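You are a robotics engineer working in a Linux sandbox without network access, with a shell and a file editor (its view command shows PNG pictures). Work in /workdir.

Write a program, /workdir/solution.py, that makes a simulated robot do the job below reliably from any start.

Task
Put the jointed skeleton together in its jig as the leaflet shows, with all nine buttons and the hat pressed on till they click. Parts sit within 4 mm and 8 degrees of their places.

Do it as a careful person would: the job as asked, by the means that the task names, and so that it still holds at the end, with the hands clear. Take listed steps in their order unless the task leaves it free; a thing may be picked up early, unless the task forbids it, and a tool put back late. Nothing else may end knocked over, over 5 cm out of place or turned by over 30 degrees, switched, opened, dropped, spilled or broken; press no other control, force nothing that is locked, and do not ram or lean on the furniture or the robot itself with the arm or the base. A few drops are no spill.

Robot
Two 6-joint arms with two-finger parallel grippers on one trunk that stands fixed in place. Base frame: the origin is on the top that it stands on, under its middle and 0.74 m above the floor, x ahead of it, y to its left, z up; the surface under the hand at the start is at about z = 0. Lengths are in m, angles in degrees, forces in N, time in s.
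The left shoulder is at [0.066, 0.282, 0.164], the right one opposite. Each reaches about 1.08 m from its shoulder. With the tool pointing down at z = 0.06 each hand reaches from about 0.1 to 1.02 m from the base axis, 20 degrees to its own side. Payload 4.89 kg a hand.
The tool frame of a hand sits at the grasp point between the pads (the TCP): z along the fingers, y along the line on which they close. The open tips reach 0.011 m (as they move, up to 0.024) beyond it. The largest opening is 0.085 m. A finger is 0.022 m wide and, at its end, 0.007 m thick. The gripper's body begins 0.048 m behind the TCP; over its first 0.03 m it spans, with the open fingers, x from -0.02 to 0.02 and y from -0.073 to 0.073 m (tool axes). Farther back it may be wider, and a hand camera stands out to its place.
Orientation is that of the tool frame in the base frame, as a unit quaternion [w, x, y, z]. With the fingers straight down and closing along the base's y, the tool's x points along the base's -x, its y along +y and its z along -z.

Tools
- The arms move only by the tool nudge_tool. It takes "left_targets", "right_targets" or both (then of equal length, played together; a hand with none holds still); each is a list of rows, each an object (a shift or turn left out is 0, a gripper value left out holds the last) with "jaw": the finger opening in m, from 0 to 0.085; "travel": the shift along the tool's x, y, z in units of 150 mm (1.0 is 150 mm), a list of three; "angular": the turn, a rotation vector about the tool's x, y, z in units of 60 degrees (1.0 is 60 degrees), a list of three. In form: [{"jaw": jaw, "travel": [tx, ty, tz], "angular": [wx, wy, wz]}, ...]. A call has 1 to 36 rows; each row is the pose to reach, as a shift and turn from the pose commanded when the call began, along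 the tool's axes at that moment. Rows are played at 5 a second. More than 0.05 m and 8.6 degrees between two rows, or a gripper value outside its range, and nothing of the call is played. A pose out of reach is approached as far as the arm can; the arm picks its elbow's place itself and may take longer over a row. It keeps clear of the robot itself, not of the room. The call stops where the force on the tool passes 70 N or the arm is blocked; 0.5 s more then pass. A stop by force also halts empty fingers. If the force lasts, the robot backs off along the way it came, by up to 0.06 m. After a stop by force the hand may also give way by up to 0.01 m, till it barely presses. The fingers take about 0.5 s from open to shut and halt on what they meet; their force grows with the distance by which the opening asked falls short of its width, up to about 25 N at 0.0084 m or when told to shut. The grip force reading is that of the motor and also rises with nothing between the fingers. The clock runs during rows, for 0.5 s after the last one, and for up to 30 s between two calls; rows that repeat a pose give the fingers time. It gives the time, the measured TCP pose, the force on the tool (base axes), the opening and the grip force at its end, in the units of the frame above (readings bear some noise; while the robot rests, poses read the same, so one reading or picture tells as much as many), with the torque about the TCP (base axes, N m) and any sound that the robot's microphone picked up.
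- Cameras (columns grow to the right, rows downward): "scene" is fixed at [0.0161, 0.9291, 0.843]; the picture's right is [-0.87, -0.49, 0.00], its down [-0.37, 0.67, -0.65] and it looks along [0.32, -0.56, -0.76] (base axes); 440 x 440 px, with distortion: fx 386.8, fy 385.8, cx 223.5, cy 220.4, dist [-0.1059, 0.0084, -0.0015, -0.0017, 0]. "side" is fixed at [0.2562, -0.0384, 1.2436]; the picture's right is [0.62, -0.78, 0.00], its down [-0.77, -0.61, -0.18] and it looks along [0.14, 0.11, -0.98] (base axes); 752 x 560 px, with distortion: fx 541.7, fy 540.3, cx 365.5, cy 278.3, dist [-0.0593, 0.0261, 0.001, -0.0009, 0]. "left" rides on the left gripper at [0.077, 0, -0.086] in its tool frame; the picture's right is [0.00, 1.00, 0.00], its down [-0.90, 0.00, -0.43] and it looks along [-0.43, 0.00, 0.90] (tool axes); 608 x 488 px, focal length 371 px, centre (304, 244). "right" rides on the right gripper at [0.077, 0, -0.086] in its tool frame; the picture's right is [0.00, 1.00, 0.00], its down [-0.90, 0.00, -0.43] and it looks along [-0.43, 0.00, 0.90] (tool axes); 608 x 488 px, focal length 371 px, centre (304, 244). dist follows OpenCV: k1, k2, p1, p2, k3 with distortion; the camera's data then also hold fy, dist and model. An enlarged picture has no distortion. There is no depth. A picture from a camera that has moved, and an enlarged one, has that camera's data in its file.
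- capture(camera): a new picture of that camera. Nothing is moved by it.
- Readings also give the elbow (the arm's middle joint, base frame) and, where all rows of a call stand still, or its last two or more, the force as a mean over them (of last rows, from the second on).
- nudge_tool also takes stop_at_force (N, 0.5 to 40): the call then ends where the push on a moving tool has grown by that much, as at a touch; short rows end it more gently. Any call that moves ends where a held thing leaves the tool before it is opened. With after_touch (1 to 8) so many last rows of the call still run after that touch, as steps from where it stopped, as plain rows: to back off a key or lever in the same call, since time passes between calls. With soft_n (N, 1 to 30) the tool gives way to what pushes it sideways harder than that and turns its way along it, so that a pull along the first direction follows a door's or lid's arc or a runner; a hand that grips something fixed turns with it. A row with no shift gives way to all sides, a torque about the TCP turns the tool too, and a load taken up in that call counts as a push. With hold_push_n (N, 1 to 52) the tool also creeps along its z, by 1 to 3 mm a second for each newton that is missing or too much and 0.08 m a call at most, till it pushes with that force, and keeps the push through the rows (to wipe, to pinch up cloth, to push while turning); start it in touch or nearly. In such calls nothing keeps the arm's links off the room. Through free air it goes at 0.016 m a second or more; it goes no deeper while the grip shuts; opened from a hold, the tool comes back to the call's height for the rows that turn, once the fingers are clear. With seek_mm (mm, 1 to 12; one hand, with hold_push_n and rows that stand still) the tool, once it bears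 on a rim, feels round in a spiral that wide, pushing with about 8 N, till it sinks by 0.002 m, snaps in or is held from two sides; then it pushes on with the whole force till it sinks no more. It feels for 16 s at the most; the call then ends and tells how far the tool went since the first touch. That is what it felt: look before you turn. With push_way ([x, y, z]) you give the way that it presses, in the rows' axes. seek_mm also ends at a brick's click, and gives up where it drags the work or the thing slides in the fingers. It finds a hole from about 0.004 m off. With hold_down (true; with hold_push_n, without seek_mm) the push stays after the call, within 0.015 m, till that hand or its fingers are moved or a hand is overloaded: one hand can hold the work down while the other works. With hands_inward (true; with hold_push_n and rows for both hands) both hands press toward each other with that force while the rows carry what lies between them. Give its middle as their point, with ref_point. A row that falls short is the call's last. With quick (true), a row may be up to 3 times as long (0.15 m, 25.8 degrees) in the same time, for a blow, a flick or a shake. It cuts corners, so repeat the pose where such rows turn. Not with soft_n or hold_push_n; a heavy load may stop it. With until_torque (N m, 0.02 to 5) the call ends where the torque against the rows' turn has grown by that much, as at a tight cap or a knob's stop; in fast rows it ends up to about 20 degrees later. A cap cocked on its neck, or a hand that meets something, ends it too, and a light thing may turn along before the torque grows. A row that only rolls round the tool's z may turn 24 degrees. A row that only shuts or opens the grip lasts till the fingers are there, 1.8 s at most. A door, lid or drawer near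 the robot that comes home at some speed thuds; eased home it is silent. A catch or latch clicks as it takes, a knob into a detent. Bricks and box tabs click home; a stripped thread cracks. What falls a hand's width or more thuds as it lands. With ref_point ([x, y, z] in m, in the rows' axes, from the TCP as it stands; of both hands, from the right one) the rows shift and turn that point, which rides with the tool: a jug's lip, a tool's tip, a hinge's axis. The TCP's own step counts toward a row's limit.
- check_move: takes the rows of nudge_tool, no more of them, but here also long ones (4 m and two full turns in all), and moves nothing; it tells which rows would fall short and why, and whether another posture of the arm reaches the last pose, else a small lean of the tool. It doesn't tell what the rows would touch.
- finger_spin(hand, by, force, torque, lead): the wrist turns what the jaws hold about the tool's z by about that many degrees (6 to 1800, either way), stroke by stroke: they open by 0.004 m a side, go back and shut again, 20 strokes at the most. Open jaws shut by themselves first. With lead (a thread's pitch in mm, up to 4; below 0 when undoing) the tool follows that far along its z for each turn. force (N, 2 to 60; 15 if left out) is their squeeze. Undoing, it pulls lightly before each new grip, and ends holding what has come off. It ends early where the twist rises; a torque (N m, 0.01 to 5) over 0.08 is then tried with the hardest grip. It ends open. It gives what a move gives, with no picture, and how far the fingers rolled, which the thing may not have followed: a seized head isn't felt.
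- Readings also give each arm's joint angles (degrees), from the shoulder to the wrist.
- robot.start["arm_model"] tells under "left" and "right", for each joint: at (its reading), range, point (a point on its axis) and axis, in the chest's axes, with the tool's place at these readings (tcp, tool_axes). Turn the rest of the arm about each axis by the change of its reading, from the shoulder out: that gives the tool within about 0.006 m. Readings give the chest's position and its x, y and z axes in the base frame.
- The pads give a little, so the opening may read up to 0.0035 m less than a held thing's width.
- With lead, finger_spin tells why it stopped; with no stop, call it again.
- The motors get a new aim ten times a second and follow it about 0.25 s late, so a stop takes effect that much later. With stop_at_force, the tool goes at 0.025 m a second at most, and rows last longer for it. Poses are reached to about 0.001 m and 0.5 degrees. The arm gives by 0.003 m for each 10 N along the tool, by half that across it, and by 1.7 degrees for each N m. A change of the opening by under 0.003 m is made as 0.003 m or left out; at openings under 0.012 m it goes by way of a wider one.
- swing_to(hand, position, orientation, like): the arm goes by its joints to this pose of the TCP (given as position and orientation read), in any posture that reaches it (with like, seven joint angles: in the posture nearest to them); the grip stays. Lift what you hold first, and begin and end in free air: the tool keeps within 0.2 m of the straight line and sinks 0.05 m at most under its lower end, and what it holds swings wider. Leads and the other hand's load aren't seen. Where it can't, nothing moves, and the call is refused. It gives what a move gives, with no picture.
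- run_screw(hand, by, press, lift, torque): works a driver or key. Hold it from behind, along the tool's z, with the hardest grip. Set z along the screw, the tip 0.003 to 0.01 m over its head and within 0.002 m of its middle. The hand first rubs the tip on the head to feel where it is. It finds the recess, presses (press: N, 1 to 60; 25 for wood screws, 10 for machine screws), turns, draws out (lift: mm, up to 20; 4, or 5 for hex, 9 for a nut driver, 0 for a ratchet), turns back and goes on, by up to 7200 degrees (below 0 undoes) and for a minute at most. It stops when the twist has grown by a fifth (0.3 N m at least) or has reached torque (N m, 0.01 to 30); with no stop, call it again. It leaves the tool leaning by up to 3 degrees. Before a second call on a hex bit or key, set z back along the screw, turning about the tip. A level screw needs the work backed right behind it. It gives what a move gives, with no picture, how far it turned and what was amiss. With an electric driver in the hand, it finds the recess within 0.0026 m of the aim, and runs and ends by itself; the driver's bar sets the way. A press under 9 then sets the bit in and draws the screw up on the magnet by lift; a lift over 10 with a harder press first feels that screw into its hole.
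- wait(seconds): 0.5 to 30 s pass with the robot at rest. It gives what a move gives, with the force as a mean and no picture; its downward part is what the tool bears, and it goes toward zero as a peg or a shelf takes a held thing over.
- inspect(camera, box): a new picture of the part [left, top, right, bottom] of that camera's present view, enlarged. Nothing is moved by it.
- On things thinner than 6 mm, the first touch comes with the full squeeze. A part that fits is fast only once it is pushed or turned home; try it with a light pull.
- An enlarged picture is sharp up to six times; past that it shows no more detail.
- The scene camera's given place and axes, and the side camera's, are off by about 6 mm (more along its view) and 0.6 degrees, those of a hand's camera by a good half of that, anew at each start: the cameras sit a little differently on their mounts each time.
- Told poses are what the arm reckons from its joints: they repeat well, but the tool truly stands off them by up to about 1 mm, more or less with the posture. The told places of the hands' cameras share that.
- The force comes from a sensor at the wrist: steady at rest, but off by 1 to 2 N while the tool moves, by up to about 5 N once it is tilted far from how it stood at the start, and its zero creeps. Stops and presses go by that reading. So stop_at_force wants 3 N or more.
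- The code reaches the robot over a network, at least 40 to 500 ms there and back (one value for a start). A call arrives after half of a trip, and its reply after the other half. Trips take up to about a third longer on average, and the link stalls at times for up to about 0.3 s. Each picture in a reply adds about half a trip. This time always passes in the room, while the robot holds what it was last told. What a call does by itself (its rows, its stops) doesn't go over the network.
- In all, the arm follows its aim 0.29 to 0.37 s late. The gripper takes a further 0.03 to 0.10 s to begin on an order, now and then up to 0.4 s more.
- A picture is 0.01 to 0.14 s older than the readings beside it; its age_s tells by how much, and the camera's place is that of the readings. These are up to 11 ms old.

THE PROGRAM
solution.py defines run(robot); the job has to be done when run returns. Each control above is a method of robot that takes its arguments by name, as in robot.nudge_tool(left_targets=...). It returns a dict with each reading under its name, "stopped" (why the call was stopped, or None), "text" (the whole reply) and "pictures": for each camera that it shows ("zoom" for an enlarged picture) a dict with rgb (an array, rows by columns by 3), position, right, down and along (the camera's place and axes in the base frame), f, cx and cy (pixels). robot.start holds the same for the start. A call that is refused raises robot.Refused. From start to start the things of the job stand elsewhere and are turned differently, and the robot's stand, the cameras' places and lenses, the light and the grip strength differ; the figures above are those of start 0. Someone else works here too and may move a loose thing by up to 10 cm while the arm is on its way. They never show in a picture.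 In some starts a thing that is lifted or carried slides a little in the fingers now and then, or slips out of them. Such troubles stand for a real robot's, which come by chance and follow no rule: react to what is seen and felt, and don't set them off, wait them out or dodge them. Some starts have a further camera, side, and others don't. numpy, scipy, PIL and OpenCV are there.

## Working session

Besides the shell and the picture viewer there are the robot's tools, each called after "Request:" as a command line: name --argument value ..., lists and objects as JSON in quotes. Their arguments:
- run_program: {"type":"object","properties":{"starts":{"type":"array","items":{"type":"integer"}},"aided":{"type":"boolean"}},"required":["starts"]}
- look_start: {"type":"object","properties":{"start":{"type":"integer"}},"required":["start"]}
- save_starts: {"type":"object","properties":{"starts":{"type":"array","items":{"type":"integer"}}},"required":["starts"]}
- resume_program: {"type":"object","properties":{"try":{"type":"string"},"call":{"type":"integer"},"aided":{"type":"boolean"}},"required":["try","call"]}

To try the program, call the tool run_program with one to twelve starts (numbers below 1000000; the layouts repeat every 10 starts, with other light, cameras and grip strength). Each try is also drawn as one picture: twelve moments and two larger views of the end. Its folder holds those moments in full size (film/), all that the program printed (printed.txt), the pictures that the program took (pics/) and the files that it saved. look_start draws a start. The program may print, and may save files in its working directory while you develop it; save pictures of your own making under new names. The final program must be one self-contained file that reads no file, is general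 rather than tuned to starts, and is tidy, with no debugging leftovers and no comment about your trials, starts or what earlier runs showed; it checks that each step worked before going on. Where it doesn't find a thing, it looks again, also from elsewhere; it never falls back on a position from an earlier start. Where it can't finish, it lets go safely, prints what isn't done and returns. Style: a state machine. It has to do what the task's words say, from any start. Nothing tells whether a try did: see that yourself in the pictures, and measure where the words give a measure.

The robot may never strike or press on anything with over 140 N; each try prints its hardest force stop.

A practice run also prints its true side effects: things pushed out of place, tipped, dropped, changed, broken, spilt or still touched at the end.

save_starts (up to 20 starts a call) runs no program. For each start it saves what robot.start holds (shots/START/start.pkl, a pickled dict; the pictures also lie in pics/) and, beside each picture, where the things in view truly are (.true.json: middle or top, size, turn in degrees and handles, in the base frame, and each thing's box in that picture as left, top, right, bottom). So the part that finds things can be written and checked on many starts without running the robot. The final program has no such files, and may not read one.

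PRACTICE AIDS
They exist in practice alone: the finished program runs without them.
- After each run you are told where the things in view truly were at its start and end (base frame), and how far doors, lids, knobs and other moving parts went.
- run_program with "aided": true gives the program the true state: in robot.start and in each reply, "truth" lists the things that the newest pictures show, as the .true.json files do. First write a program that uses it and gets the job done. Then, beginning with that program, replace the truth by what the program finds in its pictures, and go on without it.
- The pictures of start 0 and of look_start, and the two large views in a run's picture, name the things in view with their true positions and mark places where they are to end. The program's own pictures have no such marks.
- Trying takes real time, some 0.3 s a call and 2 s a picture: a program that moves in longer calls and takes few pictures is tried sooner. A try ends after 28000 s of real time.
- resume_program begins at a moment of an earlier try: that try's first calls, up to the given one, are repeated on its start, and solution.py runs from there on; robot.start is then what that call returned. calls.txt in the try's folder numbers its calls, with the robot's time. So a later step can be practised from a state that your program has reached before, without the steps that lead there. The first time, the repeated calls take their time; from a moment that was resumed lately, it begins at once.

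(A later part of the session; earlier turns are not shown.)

```bash
cd /workdir; ls; wc -l src/*.py dev/*.py; cat src/00_head.py src/10_parts.py
```

```text
build.sh
dev
pics
runs
shots
solution.py
src
start0
    92 src/00_head.py
   176 src/10_parts.py
   241 src/20_vision.py
   165 src/30_model.py
   138 src/40_arm.py
    65 src/50_grips.py
   134 src/55_table.py
   510 src/60_job.py
    52 dev/base.py
     8 dev/crop.py
    77 dev/debug.py
    29 dev/fit2.py
    34 dev/fitcoll.py
    27 dev/fitshape.py
     9 dev/grid.py
    29 dev/kin.py
    46 dev/lib.py
    21 dev/meas.py
    26 dev/mkresume.py
     9 dev/ortho.py
    19 dev/polar.py
     8 dev/show.py
    21 dev/stress.py
    22 dev/t_btn.py
    34 dev/t_btn2.py
     7 dev/t_model.py
    52 dev/t_plan.py
    28 dev/t_probe.py
    14 dev/t_sight.py
    37 dev/t_sight2.py
    18 dev/t_stray.py
    13 dev/t_survey.py
    23 dev/t_tint.py
     6 dev/truth.py
  2190 total
"""Assembles the jointed skeleton in its jig, in the order of the leaflet.

Lengths are in metres (the drawings of the parts in millimetres), angles in degrees, and a pose is a
4 x 4 matrix in the base frame.
"""
from collections import Counter
from copy import copy
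from dataclasses import dataclass, replace

import cv2
import numpy as np
from scipy.spatial.transform import Rotation

MM = 0.001


# ---------------------------------------------------------------- geometry

def turn(axis, angle):
    """Pose (or stack of poses) turned about the x, y or z axis."""
    angle = np.radians(angle)
    i, j = {"x": (1, 2), "y": (2, 0), "z": (0, 1)}[axis]
    pose = np.broadcast_to(np.eye(4), np.shape(angle) + (4, 4)).copy()
    pose[..., i, i] = pose[..., j, j] = np.cos(angle)
    pose[..., j, i] = np.sin(angle)
    pose[..., i, j] = -np.sin(angle)
    return pose


def shift(x, y, z):
    pose = np.eye(4)
    pose[:3, 3] = x, y, z
    return pose


def flat(x, y, z, yaw):
    """Pose of something that lies level."""
    return shift(x, y, z) @ turn("z", yaw)


def twist(step):
    """Pose from a shift and a rotation vector in radians."""
    pose = shift(*step[:3])
    pose[:3, :3] = Rotation.from_rotvec(step[3:6]).as_matrix()
    return pose


def untwist(pose):
    return np.r_[pose[:3, 3], Rotation.from_matrix(pose[:3, :3]).as_rotvec()]


def inverse(pose):
    return np.linalg.inv(pose)


def apply(pose, points):
    return np.asarray(points) @ pose[:3, :3].T + pose[:3, 3]


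def yaw_of(pose):
    return np.degrees(np.arctan2(pose[1, 0], pose[0, 0]))


def levelled(pose, z=0.0):
    return flat(*pose[:2, 3], z, yaw_of(pose))


def tilt_of(pose):
    return np.degrees(np.arccos(np.clip(pose[2, 2], -1, 1)))


def angle_between(a, b):
    return np.degrees(np.linalg.norm(untwist(inverse(a) @ b)[3:]))


def distance(a, b):
    """Horizontal distance of two poses."""
    return np.linalg.norm(a[:2, 3] - b[:2, 3])


def wrap(angle):
    return (angle + 180) % 360 - 180


def segment_distance(points, start, end):
    way = end - start
    part = ((points - start) * way).sum(-1) / np.maximum((way * way).sum(-1), 1e-12)
    return np.linalg.norm(points - start - np.clip(part, 0, 1)[..., None] * way, axis=-1)


DOWN = turn("y", 180)



# ---------------------------------------------------------------- the parts

PLATE, PEG_TOP, JIG_TOP = 8 * MM, 22 * MM, 8.9 * MM
COMPASS = turn("z", np.arange(0, 360, 2.0))[:, :2, 0]


def pair(u, v, radius):
    return [(u, v, radius), (-u, v, radius)]


class Shape:
    """A flat part, drawn as a union of convex hulls of circles (u, v, radius), with its origin on its underside."""

    def __init__(self, name, hulls, tint="pale", height=PLATE, pegs=(), peg_top=PEG_TOP, symmetry=1, printed=False,
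                 lean=np.eye(4)):
        self.name, self.tint, self.height, self.symmetry = name, tint, height, symmetry
        self.wall = 0 if printed else height
        self.rest = np.eye(4)                             # how it lies on the table
        self.hulls = [np.array(hull, float) * MM for hull in hulls]
        self.bounds = [(hull[:, :2] @ COMPASS.T + hull[:, 2:]).max(0) for hull in self.hulls]
        self.pegs = np.array([(u * MM, v * MM, peg_top) for u, v in pegs]).reshape(-1, 3)
        self.top = peg_top if pegs else height
        rims = [self.rim_of(hull) for hull in self.hulls]
        self.solids = [prism(points[::2], 0, height) for points, _ in rims]
        self.solids += [prism(peg[:2] + 3.2 * MM * COMPASS[::20], height, peg_top) for peg in self.pegs]
        points, normals = (np.concatenate(column) for column in zip(*rims))
        outer = np.sort(self.hull_gaps(points), 0)[1:].min(0, initial=1.0) > 0.6 * MM
        outer &= points[:, 0] * lean[2, 0] < 0.08        # of a leaning board only the foot is looked for
        self.rim = apply(lean, np.c_[points[outer], np.full(outer.sum(), height)])
        self.normals = apply(lean, np.c_[normals[outer], np.zeros(outer.sum())])
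        self.tangents = np.cross(self.normals, lean[:3, 2])
        self.level = self.rim[:, 2] < height + 0.01
        self.middle = (self.rim[self.level].min(0) + self.rim[self.level].max(0)) / 2
        self.radius = np.linalg.norm(self.rim[self.level] - self.middle, axis=1).max()

    @staticmethod
    def rim_of(hull):
        """Points a millimetre apart round a hull, and their outward normals."""
        farthest = hull[(hull[:, :2] @ COMPASS.T + hull[:, 2:]).argmax(0)]
        corners = farthest[:, :2] + farthest[:, 2:] * COMPASS
        corners = np.r_[corners, corners[:1]]
        run = np.r_[0, np.cumsum(np.linalg.norm(np.diff(corners, axis=0), axis=1))]
        steps = np.linspace(0, run[-1], round(run[-1] / MM), endpoint=False)
        points = np.stack([np.interp(steps, run, corners[:, i]) for i in (0, 1)], 1)
        along = np.roll(points, -1, 0) - np.roll(points, 1, 0)
        return points, along[:, ::-1] * (1, -1) / np.linalg.norm(along, axis=1, keepdims=True)

    def hull_gaps(self, points):
        reach = points[..., :2] @ COMPASS.T
        return np.array([(reach - bound).max(-1) for bound in self.bounds])

    def gap(self, points):
        """How far points of the part's own frame lie outside its outline (below 0: inside)."""
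        return self.hull_gaps(points).min(0)


def prism(points, low, high):
    return np.concatenate([np.c_[points, np.full(len(points), z)] for z in (low, high)])


def link_bone(name, length):
    ends = [[(0, length / 2, 11)], [(0, -length / 2, 11)]]
    return Shape(name, ends + [[(0, length / 2, 6.85), (0, -length / 2, 6.85)]], symmetry=2)


def shin_bone(name, toe):
    return Shape(name, [[(0, 0, 11)], [(0, 0, 6.8), (0, -67, 6.8)], [(0, -69, 9), (toe, -73, 5.5)]], pegs=[(0, 0)])


def pivot_on_end(bone, angle):
    """A bone's pose when its peg's end is lifted while the other end stays on the table."""
    end = shift(0, bone.rim[:, 1].min(), 0)
    return end @ turn("x", angle) @ inverse(end)


def back_of(bone):
    """The same bone as it lies upside down, propped up by its peg."""
    back = Shape(f"back of the {bone.name}", [hull * (-1, 1, 1) / MM for hull in bone.hulls])
    back.rest = pivot_on_end(back, 10)
    return back


RIB_CAGE = Shape(
    "rib cage",
    [[(0, 0, 11)], [(46, -22, 11)], [(-46, -22, 11)], [(0, -8, 8), (0, -120, 8)],
     pair(37, -21, 6) + pair(34.6, -57.4, 6) + pair(16, -71, 13), pair(28, -127, 11) + pair(23, -116, 6) + [(0, -132, 10)]],
    pegs=[(0, 0), (46, -22), (-46, -22), (28, -127), (-28, -127)])
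FOREARM = Shape(
    "forearm",
    [[(0, 0, 11)], [(0, 0, 6.8), (0, -55, 6.8)], [(0, -60, 11.5)], [(0, -79, 3.5), (0, -60, 5)]]
    + [[(14.1 * s, -72.6, 3.1), (8.1 * s, -60.5, 3.1)] for s in (1, -1)]
    + [[(6.9 * s, -77.6, 3.3), (4 * s, -60.5, 5)] for s in (1, -1)],
    pegs=[(0, 0)])
LEFT_SHIN, RIGHT_SHIN = shin_bone("left shin", -26), shin_bone("right shin", 26)
UPPER_ARM, THIGH = link_bone("upper arm", 66), link_bone("thigh", 82)
SKULL = Shape("skull", [[(0, 0, 11)], [(0, 0, 7), (0, 20, 7)], [(0, 50, 27)] + pair(7.7, 23.1, 8.3)],
              pegs=[(0, 68)], peg_top=14 * MM)
HAT = Shape("hat", [pair(24, -2, 4.2), pair(15, 2, 0.1) + pair(16.9, 29.9, 0.1)], tint="purple")
BUTTON = Shape("button", [[(0, 0, 8)]], tint="orange", height=9.3 * MM, symmetry=360)
KIT = {RIB_CAGE: 1, FOREARM: 2, LEFT_SHIN: 1, RIGHT_SHIN: 1, UPPER_ARM: 2, THIGH: 2, SKULL: 1, BUTTON: 9, HAT: 1}
BACKS = {bone: back_of(bone) for bone in (FOREARM, LEFT_SHIN, RIGHT_SHIN)}      # the narrow ones can roll over in a fall


def slot(u, v, yaw):
    return flat(u * MM, v * MM, JIG_TOP, yaw)


SLOTS = {                                               # the places printed on the jig; sides as the leaflet shows them
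    "rib cage": (RIB_CAGE, slot(0, 0, 0)),
    "left forearm": (FOREARM, slot(-95, -66.3, -8)), "right forearm": (FOREARM, slot(95, -66.3, 14)),
    "left shin": (LEFT_SHIN, slot(-52, -205.4, 6)), "right shin": (RIGHT_SHIN, slot(52, -205.4, -6))}
JOINTS = {                                              # the part that bears a joint's peg, and which of its pegs
    "neck": ("rib cage", 0), "left shoulder": ("rib cage", 2), "right shoulder": ("rib cage", 1),
    "left elbow": ("left forearm", 0), "right elbow": ("right forearm", 0),
    "left hip": ("rib cage", 4), "right hip": ("rib cage", 3),
    "left knee": ("left shin", 0), "right knee": ("right shin", 0)}
LINKS = {f"{side} {shape.name}": (shape, f"{side} {upper}", f"{side} {lower}")
         for shape, upper, lower in ((UPPER_ARM, "shoulder", "elbow"), (THIGH, "hip", "knee")) for side in ("left", "right")}
STEPS = {**{name: entry[0] for name, entry in (SLOTS | LINKS).items()}, "skull": SKULL,
         **{f"{joint} button": BUTTON for joint in JOINTS}, "hat": HAT}


def jig_print(*names):
    hulls = [np.c_[apply(SLOTS[name][1], hull * (1, 1, 0))[:, :2], hull[:, 2]] for name in names for hull in SLOTS[name][0].hulls]
    return Shape("jig", [hull / MM for hull in hulls], height=JIG_TOP, printed=True)


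JIG, PRINTS = jig_print(*SLOTS), {name: jig_print(name) for name in SLOTS}
PINS = {RIB_CAGE: [(0, 14), (14, 0), (45, -46), (42, -127), (0, -145), (31, 50)],      # in pairs about each slot
        FOREARM: [(0, 14), (14, -3), (10, -42)],
        **dict.fromkeys((LEFT_SHIN, RIGHT_SHIN), [(0, 14), (14, -4), (10, -50)])}
JIG_PLATE = Shape("jig's plate", [pair(135, 125, 0.5) + pair(135, -313, 0.5)], height=JIG_TOP, peg_top=JIG_TOP + PLATE,
                  pegs=[apply(pose, (side * u * MM, v * MM, 0))[:2] / MM
                        for shape, pose in SLOTS.values() for u, v in PINS[shape] for side in (1, -1)])

LEAFLET_WIDTH, LEAFLET_HEIGHT, LEAFLET_SLOPE = 0.426, 0.305, 60
LEAFLET = Shape("leaflet", [[(x / MM, y / MM, 0.1) for x in (0, LEAFLET_HEIGHT) for y in (-LEAFLET_WIDTH / 2, LEAFLET_WIDTH / 2)]],
                height=2 * MM, printed=True, lean=turn("y", -LEAFLET_SLOPE))
LEAFLET.solids = [np.r_[apply(turn("y", -LEAFLET_SLOPE), LEAFLET.solids[0]), LEAFLET.solids[0] * (0.62, 1, 1)]]


@dataclass(eq=False)
class Thing:
    shape: Shape
    pose: np.ndarray
    match: float = 1.0                                  # how much of its outline in view a picture confirmed
    share: float = 1.0                                  # how much of its outline was in view
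    askew: bool = False                                 # it doesn't lie flat on the table

    @property
    def trust(self):
        return self.match * self.share ** 0.4

    @property
    def upside_down(self):
        return self.shape in BACKS.values()

    @property
    def middle(self):
        return apply(self.pose, self.shape.middle)

    def gap(self, points):
        return self.shape.gap(apply(inverse(self.pose), points))

    def overlaps(self, other):
        return (self.gap(other.outline) < MM).mean() > 0.25

    @property
    def outline(self):
        return apply(self.pose, self.shape.rim[::4])

    @property
    def extent(self):
        return (self.outline[:, :2] @ COMPASS.T).max(0)
```

```bash
cd /workdir; cat src/20_vision.py src/30_model.py
```

```text
# ---------------------------------------------------------------- seeing

TABLE_AREA = np.array([(-0.06, -0.86), (0.8, 0.86)])
LEVEL = np.array([9, 9, 0.5, 1, 1, 200]) * MM          # how freely a fit may shift (m) and turn (rad) a part
LOOSE = np.array([15, 15, 8, 20, 20, 200]) * MM
ASKEW = np.array([9, 9, 6, 150, 150, 200]) * MM
SEATED = np.array([2, 2, 0.1, 0.5, 0.5, 40]) * MM


def tip_at(opening):
    """How far the fingertips reach beyond the TCP."""
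    return np.interp(opening, (0.03, 0.045, 0.06, 0.085), (0.0238, 0.0218, 0.019, 0.011))


def finger_solids(opening):
    tip, inner = tip_at(opening), opening / 2 - 1.5 * MM
    pad = [(0.012, inner, tip + MM), (0.012, inner + 0.011, tip + MM), (0.012, inner + 0.017, tip - 0.016),
           (0.012, inner, tip - 0.04), (0.012, inner + 0.018, tip - 0.04)]
    link = [(0.016, inner + 0.001, tip - 0.036), (0.012, inner + 0.031, tip - 0.042), (0.02, 0.006, -0.06), (0.01, 0.07, -0.07)]
    return [np.r_[np.multiply(part, (1, side, 1)), np.multiply(part, (-1, side, 1))]
            for part in (pad, link) for side in (1, -1)]


def camera_pose(data):
    pose = shift(*data["position"])
    pose[:3, :3] = Rotation.from_matrix(np.c_[data["right"], data["down"], data["along"]]).as_matrix()
    return pose


class Picture:
    """A picture from a hand's camera, with a mask of what the fingers and other things hide."""

    def __init__(self, data, correction):
        self.rgb = np.float32(data["rgb"])
        red, green, blue = cv2.split(self.rgb)
        self.tints = {"pale": red, "warm": red - blue, "orange": red - 0.6 * (green + blue),
                      "purple": np.log(self.rgb + 15) @ np.float32([120, -150, 30])}
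        self.told = camera_pose(data)
        self.camera = self.told @ correction
        self.focal, self.centre = data["f"], np.array([data["cx"], data["cy"]]) - 0.5
        self.hidden = np.zeros(self.rgb.shape[:2], np.float32)

    def project(self, points):
        local = (points - self.camera[:3, 3]) @ self.camera[:3, :3]
        return np.float32(self.centre + self.focal * local[..., :2] / np.maximum(local[..., 2:], 5 * MM))

    def pixel_size(self, point):
        return max((point - self.camera[:3, 3]) @ self.camera[:3, 2], 0.05) / self.focal

    def sample(self, image, points):
        return cv2.remap(image, self.project(points), None, cv2.INTER_LINEAR, borderMode=cv2.BORDER_REPLICATE)

    def shows(self, points):
        return cv2.remap(self.hidden, self.project(points), None, cv2.INTER_LINEAR, borderValue=1.0) == 0

    def behind(self, pose, solids):
        """The same picture, in which these convex solids hide what lies behind them."""
        other = copy(self)
        other.hidden = self.hidden.copy()
        for solid in solids:
            outline = cv2.convexHull(self.project(apply(pose, solid)))
            cv2.fillConvexPoly(other.hidden, np.int32(outline.round()), 1.0)
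        return other

    def behind_things(self, things):
        return self.behind(np.eye(4), [apply(thing.pose, solid) for thing in things for solid in thing.shape.solids])

    def tint_for(self, shape, floor):
        """The tint in which a part stands out. On the table a button does so by its warmth, even in bright light."""
        return self.tints["warm" if shape is BUTTON and floor < PLATE / 2 else shape.tint]

    def fall(self, points, tint):
        """How steeply a tint falls off along each row of points."""
        profiles = cv2.GaussianBlur(self.sample(tint, points), (7, 3), 1.2, sigmaY=0.6)
        return np.maximum(profiles[:, :-2] - profiles[:, 2:], 0) * self.shows(points[:, 1:-1])

    def edges(self, shape, pose, reach):
        """Looks for a shape's outline within reach of a pose. A wall that faces the camera shows two edges.

        Gives the outline points that have an edge, the normals of the planes of sight through these edges, the
        points' offsets from the planes, which of them face the camera, and how many points were in view.
        """
        rim, normals = apply(pose, shape.rim), shape.normals @ pose[:3, :3].T
        step = max(0.5 * self.pixel_size(rim.mean(0)), 0.1 * MM)
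        count = int(np.ceil(reach / step)) + 3
        points = rim[:, None] + step * np.arange(-count, count + 1)[:, None] * normals[:, None]
        in_view = self.shows(points[:, count - 3:count + 4]).all(1)
        tint = self.tint_for(shape, pose[2, 3])
        fall = self.fall(points, tint)
        facing = (((self.camera[:3, 3] - rim) * normals).sum(1) > 0) & (shape.wall > 0)
        fall[facing] += self.fall(points - shape.wall * pose[:3, 2], tint)[facing]
        nearness = 1 - 0.5 * np.linspace(-1, 1, fall.shape[1]) ** 2
        best = (fall * nearness)[:, 1:-1].argmax(1) + 1
        before, peak, after = (fall[np.arange(len(rim)), best + i] for i in (-1, 0, 1))
        offset = (best + 1 - count + np.clip((after - before) / (4 * peak - 2 * before - 2 * after + 1e-6), -1, 1)) * step
        found = in_view & (peak > max(3.0, 0.15 * np.percentile(peak, 70)))
        planes = np.cross(rim - self.camera[:3, 3], shape.tangents @ pose[:3, :3].T)
        planes /= (planes * normals).sum(1, keepdims=True)
        return rim[found], planes[found], offset[found], facing[found], in_view.sum()

    def fit(self, shape, pose, freedom=LEVEL, reach=4 * MM, others=()):
        """The thing of this shape that lies near a pose, as this and perhaps other pictures show it."""
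        motion, match, share = align([(picture, Thing(shape, pose)) for picture in (self, *others)], freedom, reach)
        return Thing(shape, motion @ pose, match, share)

    def fit_or_askew(self, shape, pose, freedom, reach):
        """The same, but if the outline agrees much better with that of a part that lies askew, it gives that."""
        level, askew = self.fit(shape, pose, freedom, reach), self.fit(shape, pose, ASKEW, 5 * MM)
        return replace(askew, askew=True) if askew.match > max(level.match + 0.1, 0.8) else level

    def shows_back(self, forearm):
        """Tells the back of a forearm from its face, which has a dark line along it."""
        u, v = np.meshgrid(np.linspace(-4, 4, 17) * MM, np.arange(-40, -20, 2) * MM)
        points = apply(forearm.pose, np.dstack([u, v, 0 * u + PLATE]))
        profiles = self.sample(self.rgb, points)[self.shows(points).all(1), :, 2]
        if len(profiles) < 3:
            return forearm.upside_down
        profile = np.median(profiles, 0)
        return profile.min() > 0.85 * min(profile[0], profile[-1])

    def has_colour(self, thing):
        """Tells a bone from its print on the jig, and a button from other round things, by how much yellower it is."""
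        rim, normals = thing.shape.rim, thing.shape.normals
        rings = np.array([apply(thing.pose, rim + way * normals) for way in (-3 * MM, 4 * MM)])
        inner, outer = self.sample(self.rgb, rings)[:, self.shows(rings).all(0)] + 1
        yellower = np.median(np.log(inner[:, 1] / inner[:, 2] * outer[:, 2] / outer[:, 1])) if len(inner) else 0
        return thing.shape is HAT or yellower > (0.4 if thing.shape is BUTTON else 0.13)

    def glare(self):
        """The mask of what is too bright to show much."""
        return cv2.morphologyEx(np.uint8(self.rgb[..., 2] > 215), cv2.MORPH_OPEN, np.ones((9, 9))) * (self.hidden == 0)

    def table_edge(self):
        """How far ahead the table ends, if the picture shows that."""
        x, y = np.meshgrid(np.arange(0.62, 0.9, 2 * MM), np.arange(-0.6, 0.6, 5 * MM))
        points = np.dstack([x, y, 0 * x])
        profiles = self.sample(self.tints["warm"], points)[self.shows(points).all(1)]
        return x[0, np.median(np.diff(profiles), 0).argmax()] if len(profiles) > 15 else None

    def search(self, shapes, floor=0.0, freedom=LEVEL, trust=0.8):
        """Finds the things of these shapes that lie at about the height of a floor."""
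        cell = 2 * MM
        grid = np.stack(np.meshgrid(*(np.arange(low, high, cell) for low, high in TABLE_AREA.T)), -1)
        found = []
        for shape in shapes:
            points = np.dstack([grid, np.full(grid.shape[:2], floor + shape.height)])
            in_view = np.uint8(self.shows(points))
            left, top, width, height = cv2.boundingRect(in_view)
            if min(width, height) < 10:
                continue
            crop = np.s_[top:top + height, left:left + width]
            blur = 0.4 * cell / self.pixel_size(points[crop].mean((0, 1)))
            view = self.sample(cv2.GaussianBlur(self.tint_for(shape, floor), (0, 0), blur), points[crop])
            slope = np.dstack(np.gradient(cv2.GaussianBlur(view, (0, 0), 0.8))[::-1])
            slope *= cv2.erode(in_view[crop], np.ones((3, 3)))[..., None] / (np.linalg.norm(slope, axis=2, keepdims=True) + 4)
            for row, column, yaw in best_matches(slope, shape, cell):
                pose = flat(*grid[crop][row, column], floor, yaw) @ shift(*-shape.middle[:2], 0)
                found.append(self.fit(shape, pose, freedom, 3 * MM + shape.radius / 30))
        return [thing for thing in found if thing.trust > trust]


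def best_matches(slope, shape, cell):
    """The cells and turns at which a shape's outline agrees best with a field of edge directions."""
    size = int(shape.radius / cell) + 2
    yaws = np.arange(0, 360 / shape.symmetry, 360 / np.ceil(shape.radius / (1.2 * MM)))
    rim, normals, scores = shape.rim[shape.level] - shape.middle, shape.normals[shape.level], []
    for yaw in yaws:
        columns, rows = np.int32(apply(turn("z", yaw), rim)[:, :2].T / cell + size + 0.5)
        kernel = np.zeros((2 * size + 1, 2 * size + 1, 2), np.float32)
        np.add.at(kernel, (rows, columns), apply(turn("z", yaw), -normals)[:, :2] / len(rows))
        scores.append(sum(cv2.filter2D(slope[..., i], -1, kernel[..., i], borderType=cv2.BORDER_CONSTANT) for i in (0, 1)))
    best = np.max(scores, 0)
    peaks = np.argwhere((best > 0.33) & (best == cv2.dilate(best, np.ones((7, 7)))))
    peaks = sorted(peaks, key=lambda peak: -best[tuple(peak)])[:KIT.get(shape, 1) + 8]
    return [(row, column, yaws[np.argmax([score[row, column] for score in scores])]) for row, column in peaks]


def align(sights, freedom, reach):
    """Moves things together until their outlines lie on the edges of their pictures.

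    Gives the motion, the share of the outlines in view that then has an edge, and the share that is in view.
    """
    middle = np.mean([thing.middle for _, thing in sights], 0)
    grain = max(0.6 * sights[0][0].pixel_size(middle), 0.25 * MM)
    stiffness = np.diag(np.r_[freedom, 0.2 * grain] ** -2.0)
    motion, gone = np.eye(4), np.zeros(7)
    for reach in np.maximum(reach * np.array([1, 1, 0.6, 0.4, 0.25, 0.15, 0.15]), 1.5 * grain):
        *columns, in_view = zip(*(picture.edges(thing.shape, motion @ thing.pose, reach) for picture, thing in sights))
        points, planes, offsets, facing = (np.concatenate(column) for column in columns)
        pivot = apply(motion, middle)
        slopes = np.c_[planes, np.cross(points - pivot, planes), np.ones(len(points))]
        step = robust_step(slopes, offsets - gone[6], max(reach / 3, 0.5 * grain) * (1 + facing), stiffness, gone)
        motion = shift(*pivot) @ twist(step) @ shift(*-pivot) @ motion
        gone += step
    matched = (np.abs(offsets - gone[6]) < 1.5 * grain).sum()
    return motion, matched / max(sum(in_view), 15), sum(in_view) / sum(len(thing.shape.rim) for _, thing in sights)


def robust_step(slopes, offsets, noise, stiffness, gone):
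    """A least-squares step that gives little weight to stray edges and is held back by a prior."""
    step = np.zeros(len(gone))
    for _ in range(4):
        weights = 1 / (noise ** 2 + (offsets - slopes @ step) ** 2) / 4
        step = np.linalg.solve(slopes.T * weights @ slopes + stiffness, slopes.T * weights @ offsets - stiffness @ gone)
    return step


def distinct(things):
    """Of things that overlap, keeps the one that was seen best."""
    kept = []
    for thing in sorted(things, key=lambda thing: -thing.trust):
        near = [other for other in kept if np.linalg.norm(other.middle - thing.middle) < other.shape.radius + thing.shape.radius]
        if not any(other.overlaps(thing) for other in near):
            kept.append(thing)
    return kept


def calibrate(pictures, jig):
    """Finds how a hand's camera really sits, and the jig with it, from pictures of the jig's print."""
    correction, jig, gone = np.eye(4), levelled(jig), np.zeros(13)
    stiffness = np.diag((np.array([5, 5, 5, 10, 10, 10, 50, 50, 0.01, 2, 2, 100, 0.1]) * MM) ** -2.0)
    for round_ in range(8):
        slopes, offsets = [], []
        middle = apply(jig, JIG.middle)
        for picture in pictures:
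            picture.camera = picture.told @ correction
            seen = picture.fit(JIG, jig, LOOSE, 12 * MM).pose if round_ < 3 else jig
            points, planes, offset, *_ = picture.edges(JIG, seen, 2 * MM)
            offset += ((points - apply(jig @ inverse(seen), points)) * planes).sum(1)
            local, sights = apply(inverse(picture.camera), points), planes @ picture.camera[:3, :3]
            slopes.append(np.c_[-sights, -np.cross(local, sights), planes, np.cross(points - middle, planes), np.ones(len(points))])
            offsets.append(offset - gone[12])
        step = robust_step(np.concatenate(slopes), np.concatenate(offsets), 3 * MM if round_ < 2 else 0.4 * MM, stiffness, gone)
        correction = correction @ twist(step)
        jig = shift(*middle) @ twist(step[6:]) @ shift(*-middle) @ jig
        gone += step
    for picture in pictures:
        picture.camera = picture.told @ correction
    return correction, jig, np.mean(np.abs(np.concatenate(offsets)) < 0.7 * MM)

# ---------------------------------------------------------------- the robot's shape

BASE = np.array([0.06, 0.42, 0.164])          # the left arm's; the right arm is its mirror image
UPPER, FORE, WRIST, ASIDE, TOOL = 0.425, 0.392, 0.1, 0.134, 0.242
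HAND_BALLS = np.array(                        # x, y, z and radius in the tool's frame
    [(0, 0, z, 0.04) for z in (-0.26, -0.22, -0.18, -0.14, -0.1)]
    + [(0.082, 0, -0.099, 0.02), (-0.042, 0, -0.105, 0.018)]
    + [(0, y, z, 0.016) for y in (-0.055, 0.055) for z in (-0.085, -0.06)]
    + [(0, y, -0.035, 0.016) for y in (-0.03, 0.03)]
    + [(0, y, z, 0.011) for y in (-0.016, 0.016) for z in (-0.01, 0.014)])
FINGER_BALLS = HAND_BALLS[:, 2] > -0.02
POST = [((0, 0, 0), (0, 0, 0.02), 0.05), ((0, 0, 0), (0, 0, 0.16), 0.025),
        ((0, 0, 0.16), (-0.1, 0, 0.16), 0.04), ((-0.08, 0, 0.16), (-0.35, 0, 0.9), 0.035)]
POST = [np.array(column, float)[None] for column in zip(*POST)]
ROW_SHIFT, ROW_TURN = 0.04, 7.5
SELF_GAP, ROOM_GAP, AMPLE = 0.018, 0.004, 0.018       # the gaps to keep, and what is ample beyond them
CAP_GAP = 0.025                                       # the forearm's end has corners that its capsule doesn't cover
WRIST_GAP = 0.013                                     # the robot keeps so much more between a wrist and its shoulder
LEAST_SELF_GAP = 0.007                                # where nothing else will do, and the robot allows it
RESTS = np.array([(heading, 0.33, 0.32, 0, 0, 0) for heading in (60, 105, 160)], float)


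def mirror_of(side):
    return np.array([1.0, 1.0 if side == "left" else -1.0, 1.0, 1.0])


def posture_of(side, pose):
    """An arm's posture: heading, reach of the wrist, height of the TCP, and the wrist's three angles."""
    mirror = mirror_of(side)
    pose = pose * mirror * mirror[:, None]
    wrist = pose[..., :3, 3] - TOOL * pose[..., :3, 2] - BASE
    radius = np.maximum(np.hypot(wrist[..., 0], wrist[..., 1]), ASIDE + MM)
    heading = np.degrees(np.arctan2(wrist[..., 1], wrist[..., 0]) + np.arcsin(ASIDE / radius))
    angles = Rotation.from_matrix((turn("z", -heading) @ pose @ DOWN)[..., :3, :3]).as_euler("YXZ", degrees=True)
    return np.stack([wrap(heading), np.sqrt(radius ** 2 - ASIDE ** 2), pose[..., 2, 3], *angles.T], -1)


class Figure:
    """An arm in a series of postures: its tool poses, its links as capsules, and which postures exist."""

    def __init__(self, side, postures):
        heading, reach, height, pitch, roll, spin = np.atleast_2d(postures).T
        plane = turn("z", heading)
        ahead, across, up = (plane[:, :3, i] for i in range(3))
        tool = plane @ turn("y", pitch) @ turn("x", roll) @ turn("z", spin) @ DOWN
        rise = height - TOOL * tool[:, 2, 2] - BASE[2]
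        out = reach - WRIST * np.cos(np.radians(pitch))
        high = rise + WRIST * np.sin(np.radians(pitch))
        cosine = (out ** 2 + high ** 2 - UPPER ** 2 - FORE ** 2) / (2 * UPPER * FORE)
        bend = np.arccos(np.clip(cosine, -1, 1))
        lean = np.arctan2(out, high) - np.arctan2(FORE * np.sin(bend), UPPER + FORE * np.cos(bend))

        def at(along, aside, above):
            return BASE + np.reshape(along, (-1, 1)) * ahead - aside * across + np.reshape(above, (-1, 1)) * up

        elbow = UPPER * np.sin(lean), UPPER * np.cos(lean)
        centre = at(reach, ASIDE, rise)
        knuckle = at(out, ASIDE, high)
        tool[:, :3, 3] = centre + TOOL * tool[:, :3, 2]
        mirror = mirror_of(side)
        links = [(at(0, 0, -0.164), at(0, 0, -0.1), 0.075), (at(0, 0, -0.1), at(0, 0, 0.02), 0.06),
                 (at(0, 0.038, 0), at(0, 0.158, 0), 0.06), (at(0, 0.138, 0), at(elbow[0], 0.138, elbow[1]), 0.05),
                 (at(elbow[0], 0.027, elbow[1]), at(elbow[0], 0.147, elbow[1]), 0.07),
                 (at(elbow[0], 0.007, elbow[1]), at(out, 0.007, high), 0.038),
                 (at(out, -0.013, high), knuckle, 0.05), (knuckle - 0.2 * (centre - knuckle), centre, 0.04),
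                 (centre, tool[:, :3, 3] - 0.07 * tool[:, :3, 2], 0.07)]
        self.starts = np.stack([link[0] for link in links], 1) * mirror[:3]
        self.ends = np.stack([link[1] for link in links], 1) * mirror[:3]
        self.radii = np.array([link[2] for link in links])
        self.tool = tool * mirror * mirror[:, None]
        bend, lean = np.degrees(bend), np.degrees(lean)
        self.possible = ((bend > 25) & (bend < 162) & (np.abs(lean) < 93) & (np.abs(heading) < 168)
                         & (np.abs(spin) < 171) & (np.abs(roll) < 65) & (lean + bend - pitch < 268))

    @property
    def shoulder(self):
        """The capsules from the foot up to the upper arm."""
        return self.starts[:, :4], self.ends[:, :4], self.radii[:4]

    def link_balls(self, link, count):
        steps = np.linspace(0, 1, count)[:, None]
        start, end = self.starts[:, link, None], self.ends[:, link, None]
        return start + steps * (end - start), np.full(count, self.radii[link])

    def tool_balls(self, balls):
        return balls[:, :3] @ self.tool[:, :3, :3].transpose(0, 2, 1) + self.tool[:, None, :3, 3], balls[:, 3]


def gap_between(balls, starts, ends, radii):
    """Least gap between balls and capsules, for each posture."""
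    centres, sizes = balls
    gaps = segment_distance(centres[:, :, None], starts[:, None], ends[:, None]) - sizes[:, None] - radii
    return gaps.min((1, 2))


def join(*groups):
    return np.concatenate([group[0] for group in groups], 1), np.concatenate([group[1] for group in groups])


class Room:
    """Tells how much room an arm has, and finds ways for it."""

    def __init__(self):
        self.leaflet = None
        self.wall = 0.7                       # how far ahead there is room

    def furniture_gap(self, balls):
        centres, sizes = balls
        x, y, z = np.moveaxis(apply(shift(-0.46, 0, 0) if self.leaflet is None else inverse(self.leaflet), centres), -1, 0)
        beside = -1.0 if self.leaflet is None else np.abs(y) - LEAFLET_WIDTH / 2
        ahead = z * np.cos(np.radians(LEAFLET_SLOPE)) - x * np.sin(np.radians(LEAFLET_SLOPE))
        above = z - LEAFLET_HEIGHT * np.sin(np.radians(LEAFLET_SLOPE))
        return (np.minimum(np.maximum(np.maximum(ahead, beside), above), self.wall - centres[..., 0]) - sizes).min(1)

    def clearance(self, side, postures, idle, load=None):
        """The room to spare in each posture, while the other arm stands in the posture idle; below 0 won't do."""
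        arm, other = Figure(side, postures), Figure(opposite(side), idle)
        hand, cap = arm.tool_balls(HAND_BALLS), arm.link_balls(6, 3)
        wrist = join(cap, arm.link_balls(7, 2))
        whole = join(hand, wrist, arm.link_balls(3, 6), arm.link_balls(4, 3), arm.link_balls(5, 7))
        own = np.min([gap_between(hand, *arm.shoulder), gap_between(wrist, *arm.shoulder) - WRIST_GAP,
                      gap_between(whole, *POST), gap_between(whole, other.starts, other.ends, other.radii)], 0)
        gaps = [np.maximum(own - SELF_GAP, (own - LEAST_SELF_GAP) / 5),
                self.furniture_gap(whole) - ROOM_GAP, self.furniture_gap(cap) - CAP_GAP,
                (hand[0][..., 2] - hand[1])[:, ~FINGER_BALLS].min(1) - PEG_TOP,
                (cap[0][..., 2] - cap[1]).min(1) - JIG_TOP - PEG_TOP - CAP_GAP]
        if load is not None:
            balls = arm.tool_balls(load)
            gaps += [self.furniture_gap(balls), gap_between(balls, *POST)]
            gaps += [gap_between(balls, *figure.shoulder) for figure in (arm, other)]
        return np.where(arm.possible, np.min(gaps, 0), -1.0)

    def routes(self, side, start, goal, idle, load=None):
        """Series of tool poses that lead from one posture to another; first those that are low, short and roomy."""
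        direct = leg(side, start, goal)
        if self.clearance(side, direct, idle, load).min() > AMPLE:
            yield Figure(side, direct).tool
        ways = [direct]
        for height in (0, 0.2, 0.36):
            for reach in (None, 0.3, 0.4, 0.5):
                vias = [np.r_[end[0], reach or end[1], max(height, end[2]), end[3:]] for end in (start, goal)]
                for corners in ([start, *vias, goal], [start, vias[0], goal], [start, vias[1], goal]):
                    ways.append(np.concatenate([leg(side, a, b) for a, b in zip(corners, corners[1:])]))
        least = min(self.clearance(side, np.array([start, goal]), idle, load).min(), 0) - 2 * MM
        costs = []
        for postures in ways:
            spare = self.clearance(side, postures, idle, load)
            tight = np.maximum(1 - spare / AMPLE, 0)
            costs.append(len(postures) + 8 * (tight ** 2).sum() + 30 * postures[:, 2].max() if spare.min() > least else np.inf)
        for index in np.argsort(costs)[:12]:
            if costs[index] < np.inf:
                yield Figure(side, ways[index]).tool


def opposite(side):
    return "right" if side == "left" else "left"


def leg(side, start, goal):
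    """Postures after start up to goal, a row apart."""
    tool = Figure(side, np.linspace(start, goal, 9)).tool
    strides = np.linalg.norm(np.diff(tool[:, :3, 3], axis=0), axis=1) / ROW_SHIFT
    turns = Rotation.from_matrix(tool[1:, :3, :3] @ tool[:-1, :3, :3].transpose(0, 2, 1)).magnitude() / np.radians(ROW_TURN)
    return np.linspace(start, goal, int(8 * max(strides.max(), turns.max())) + 2)[1:]
```

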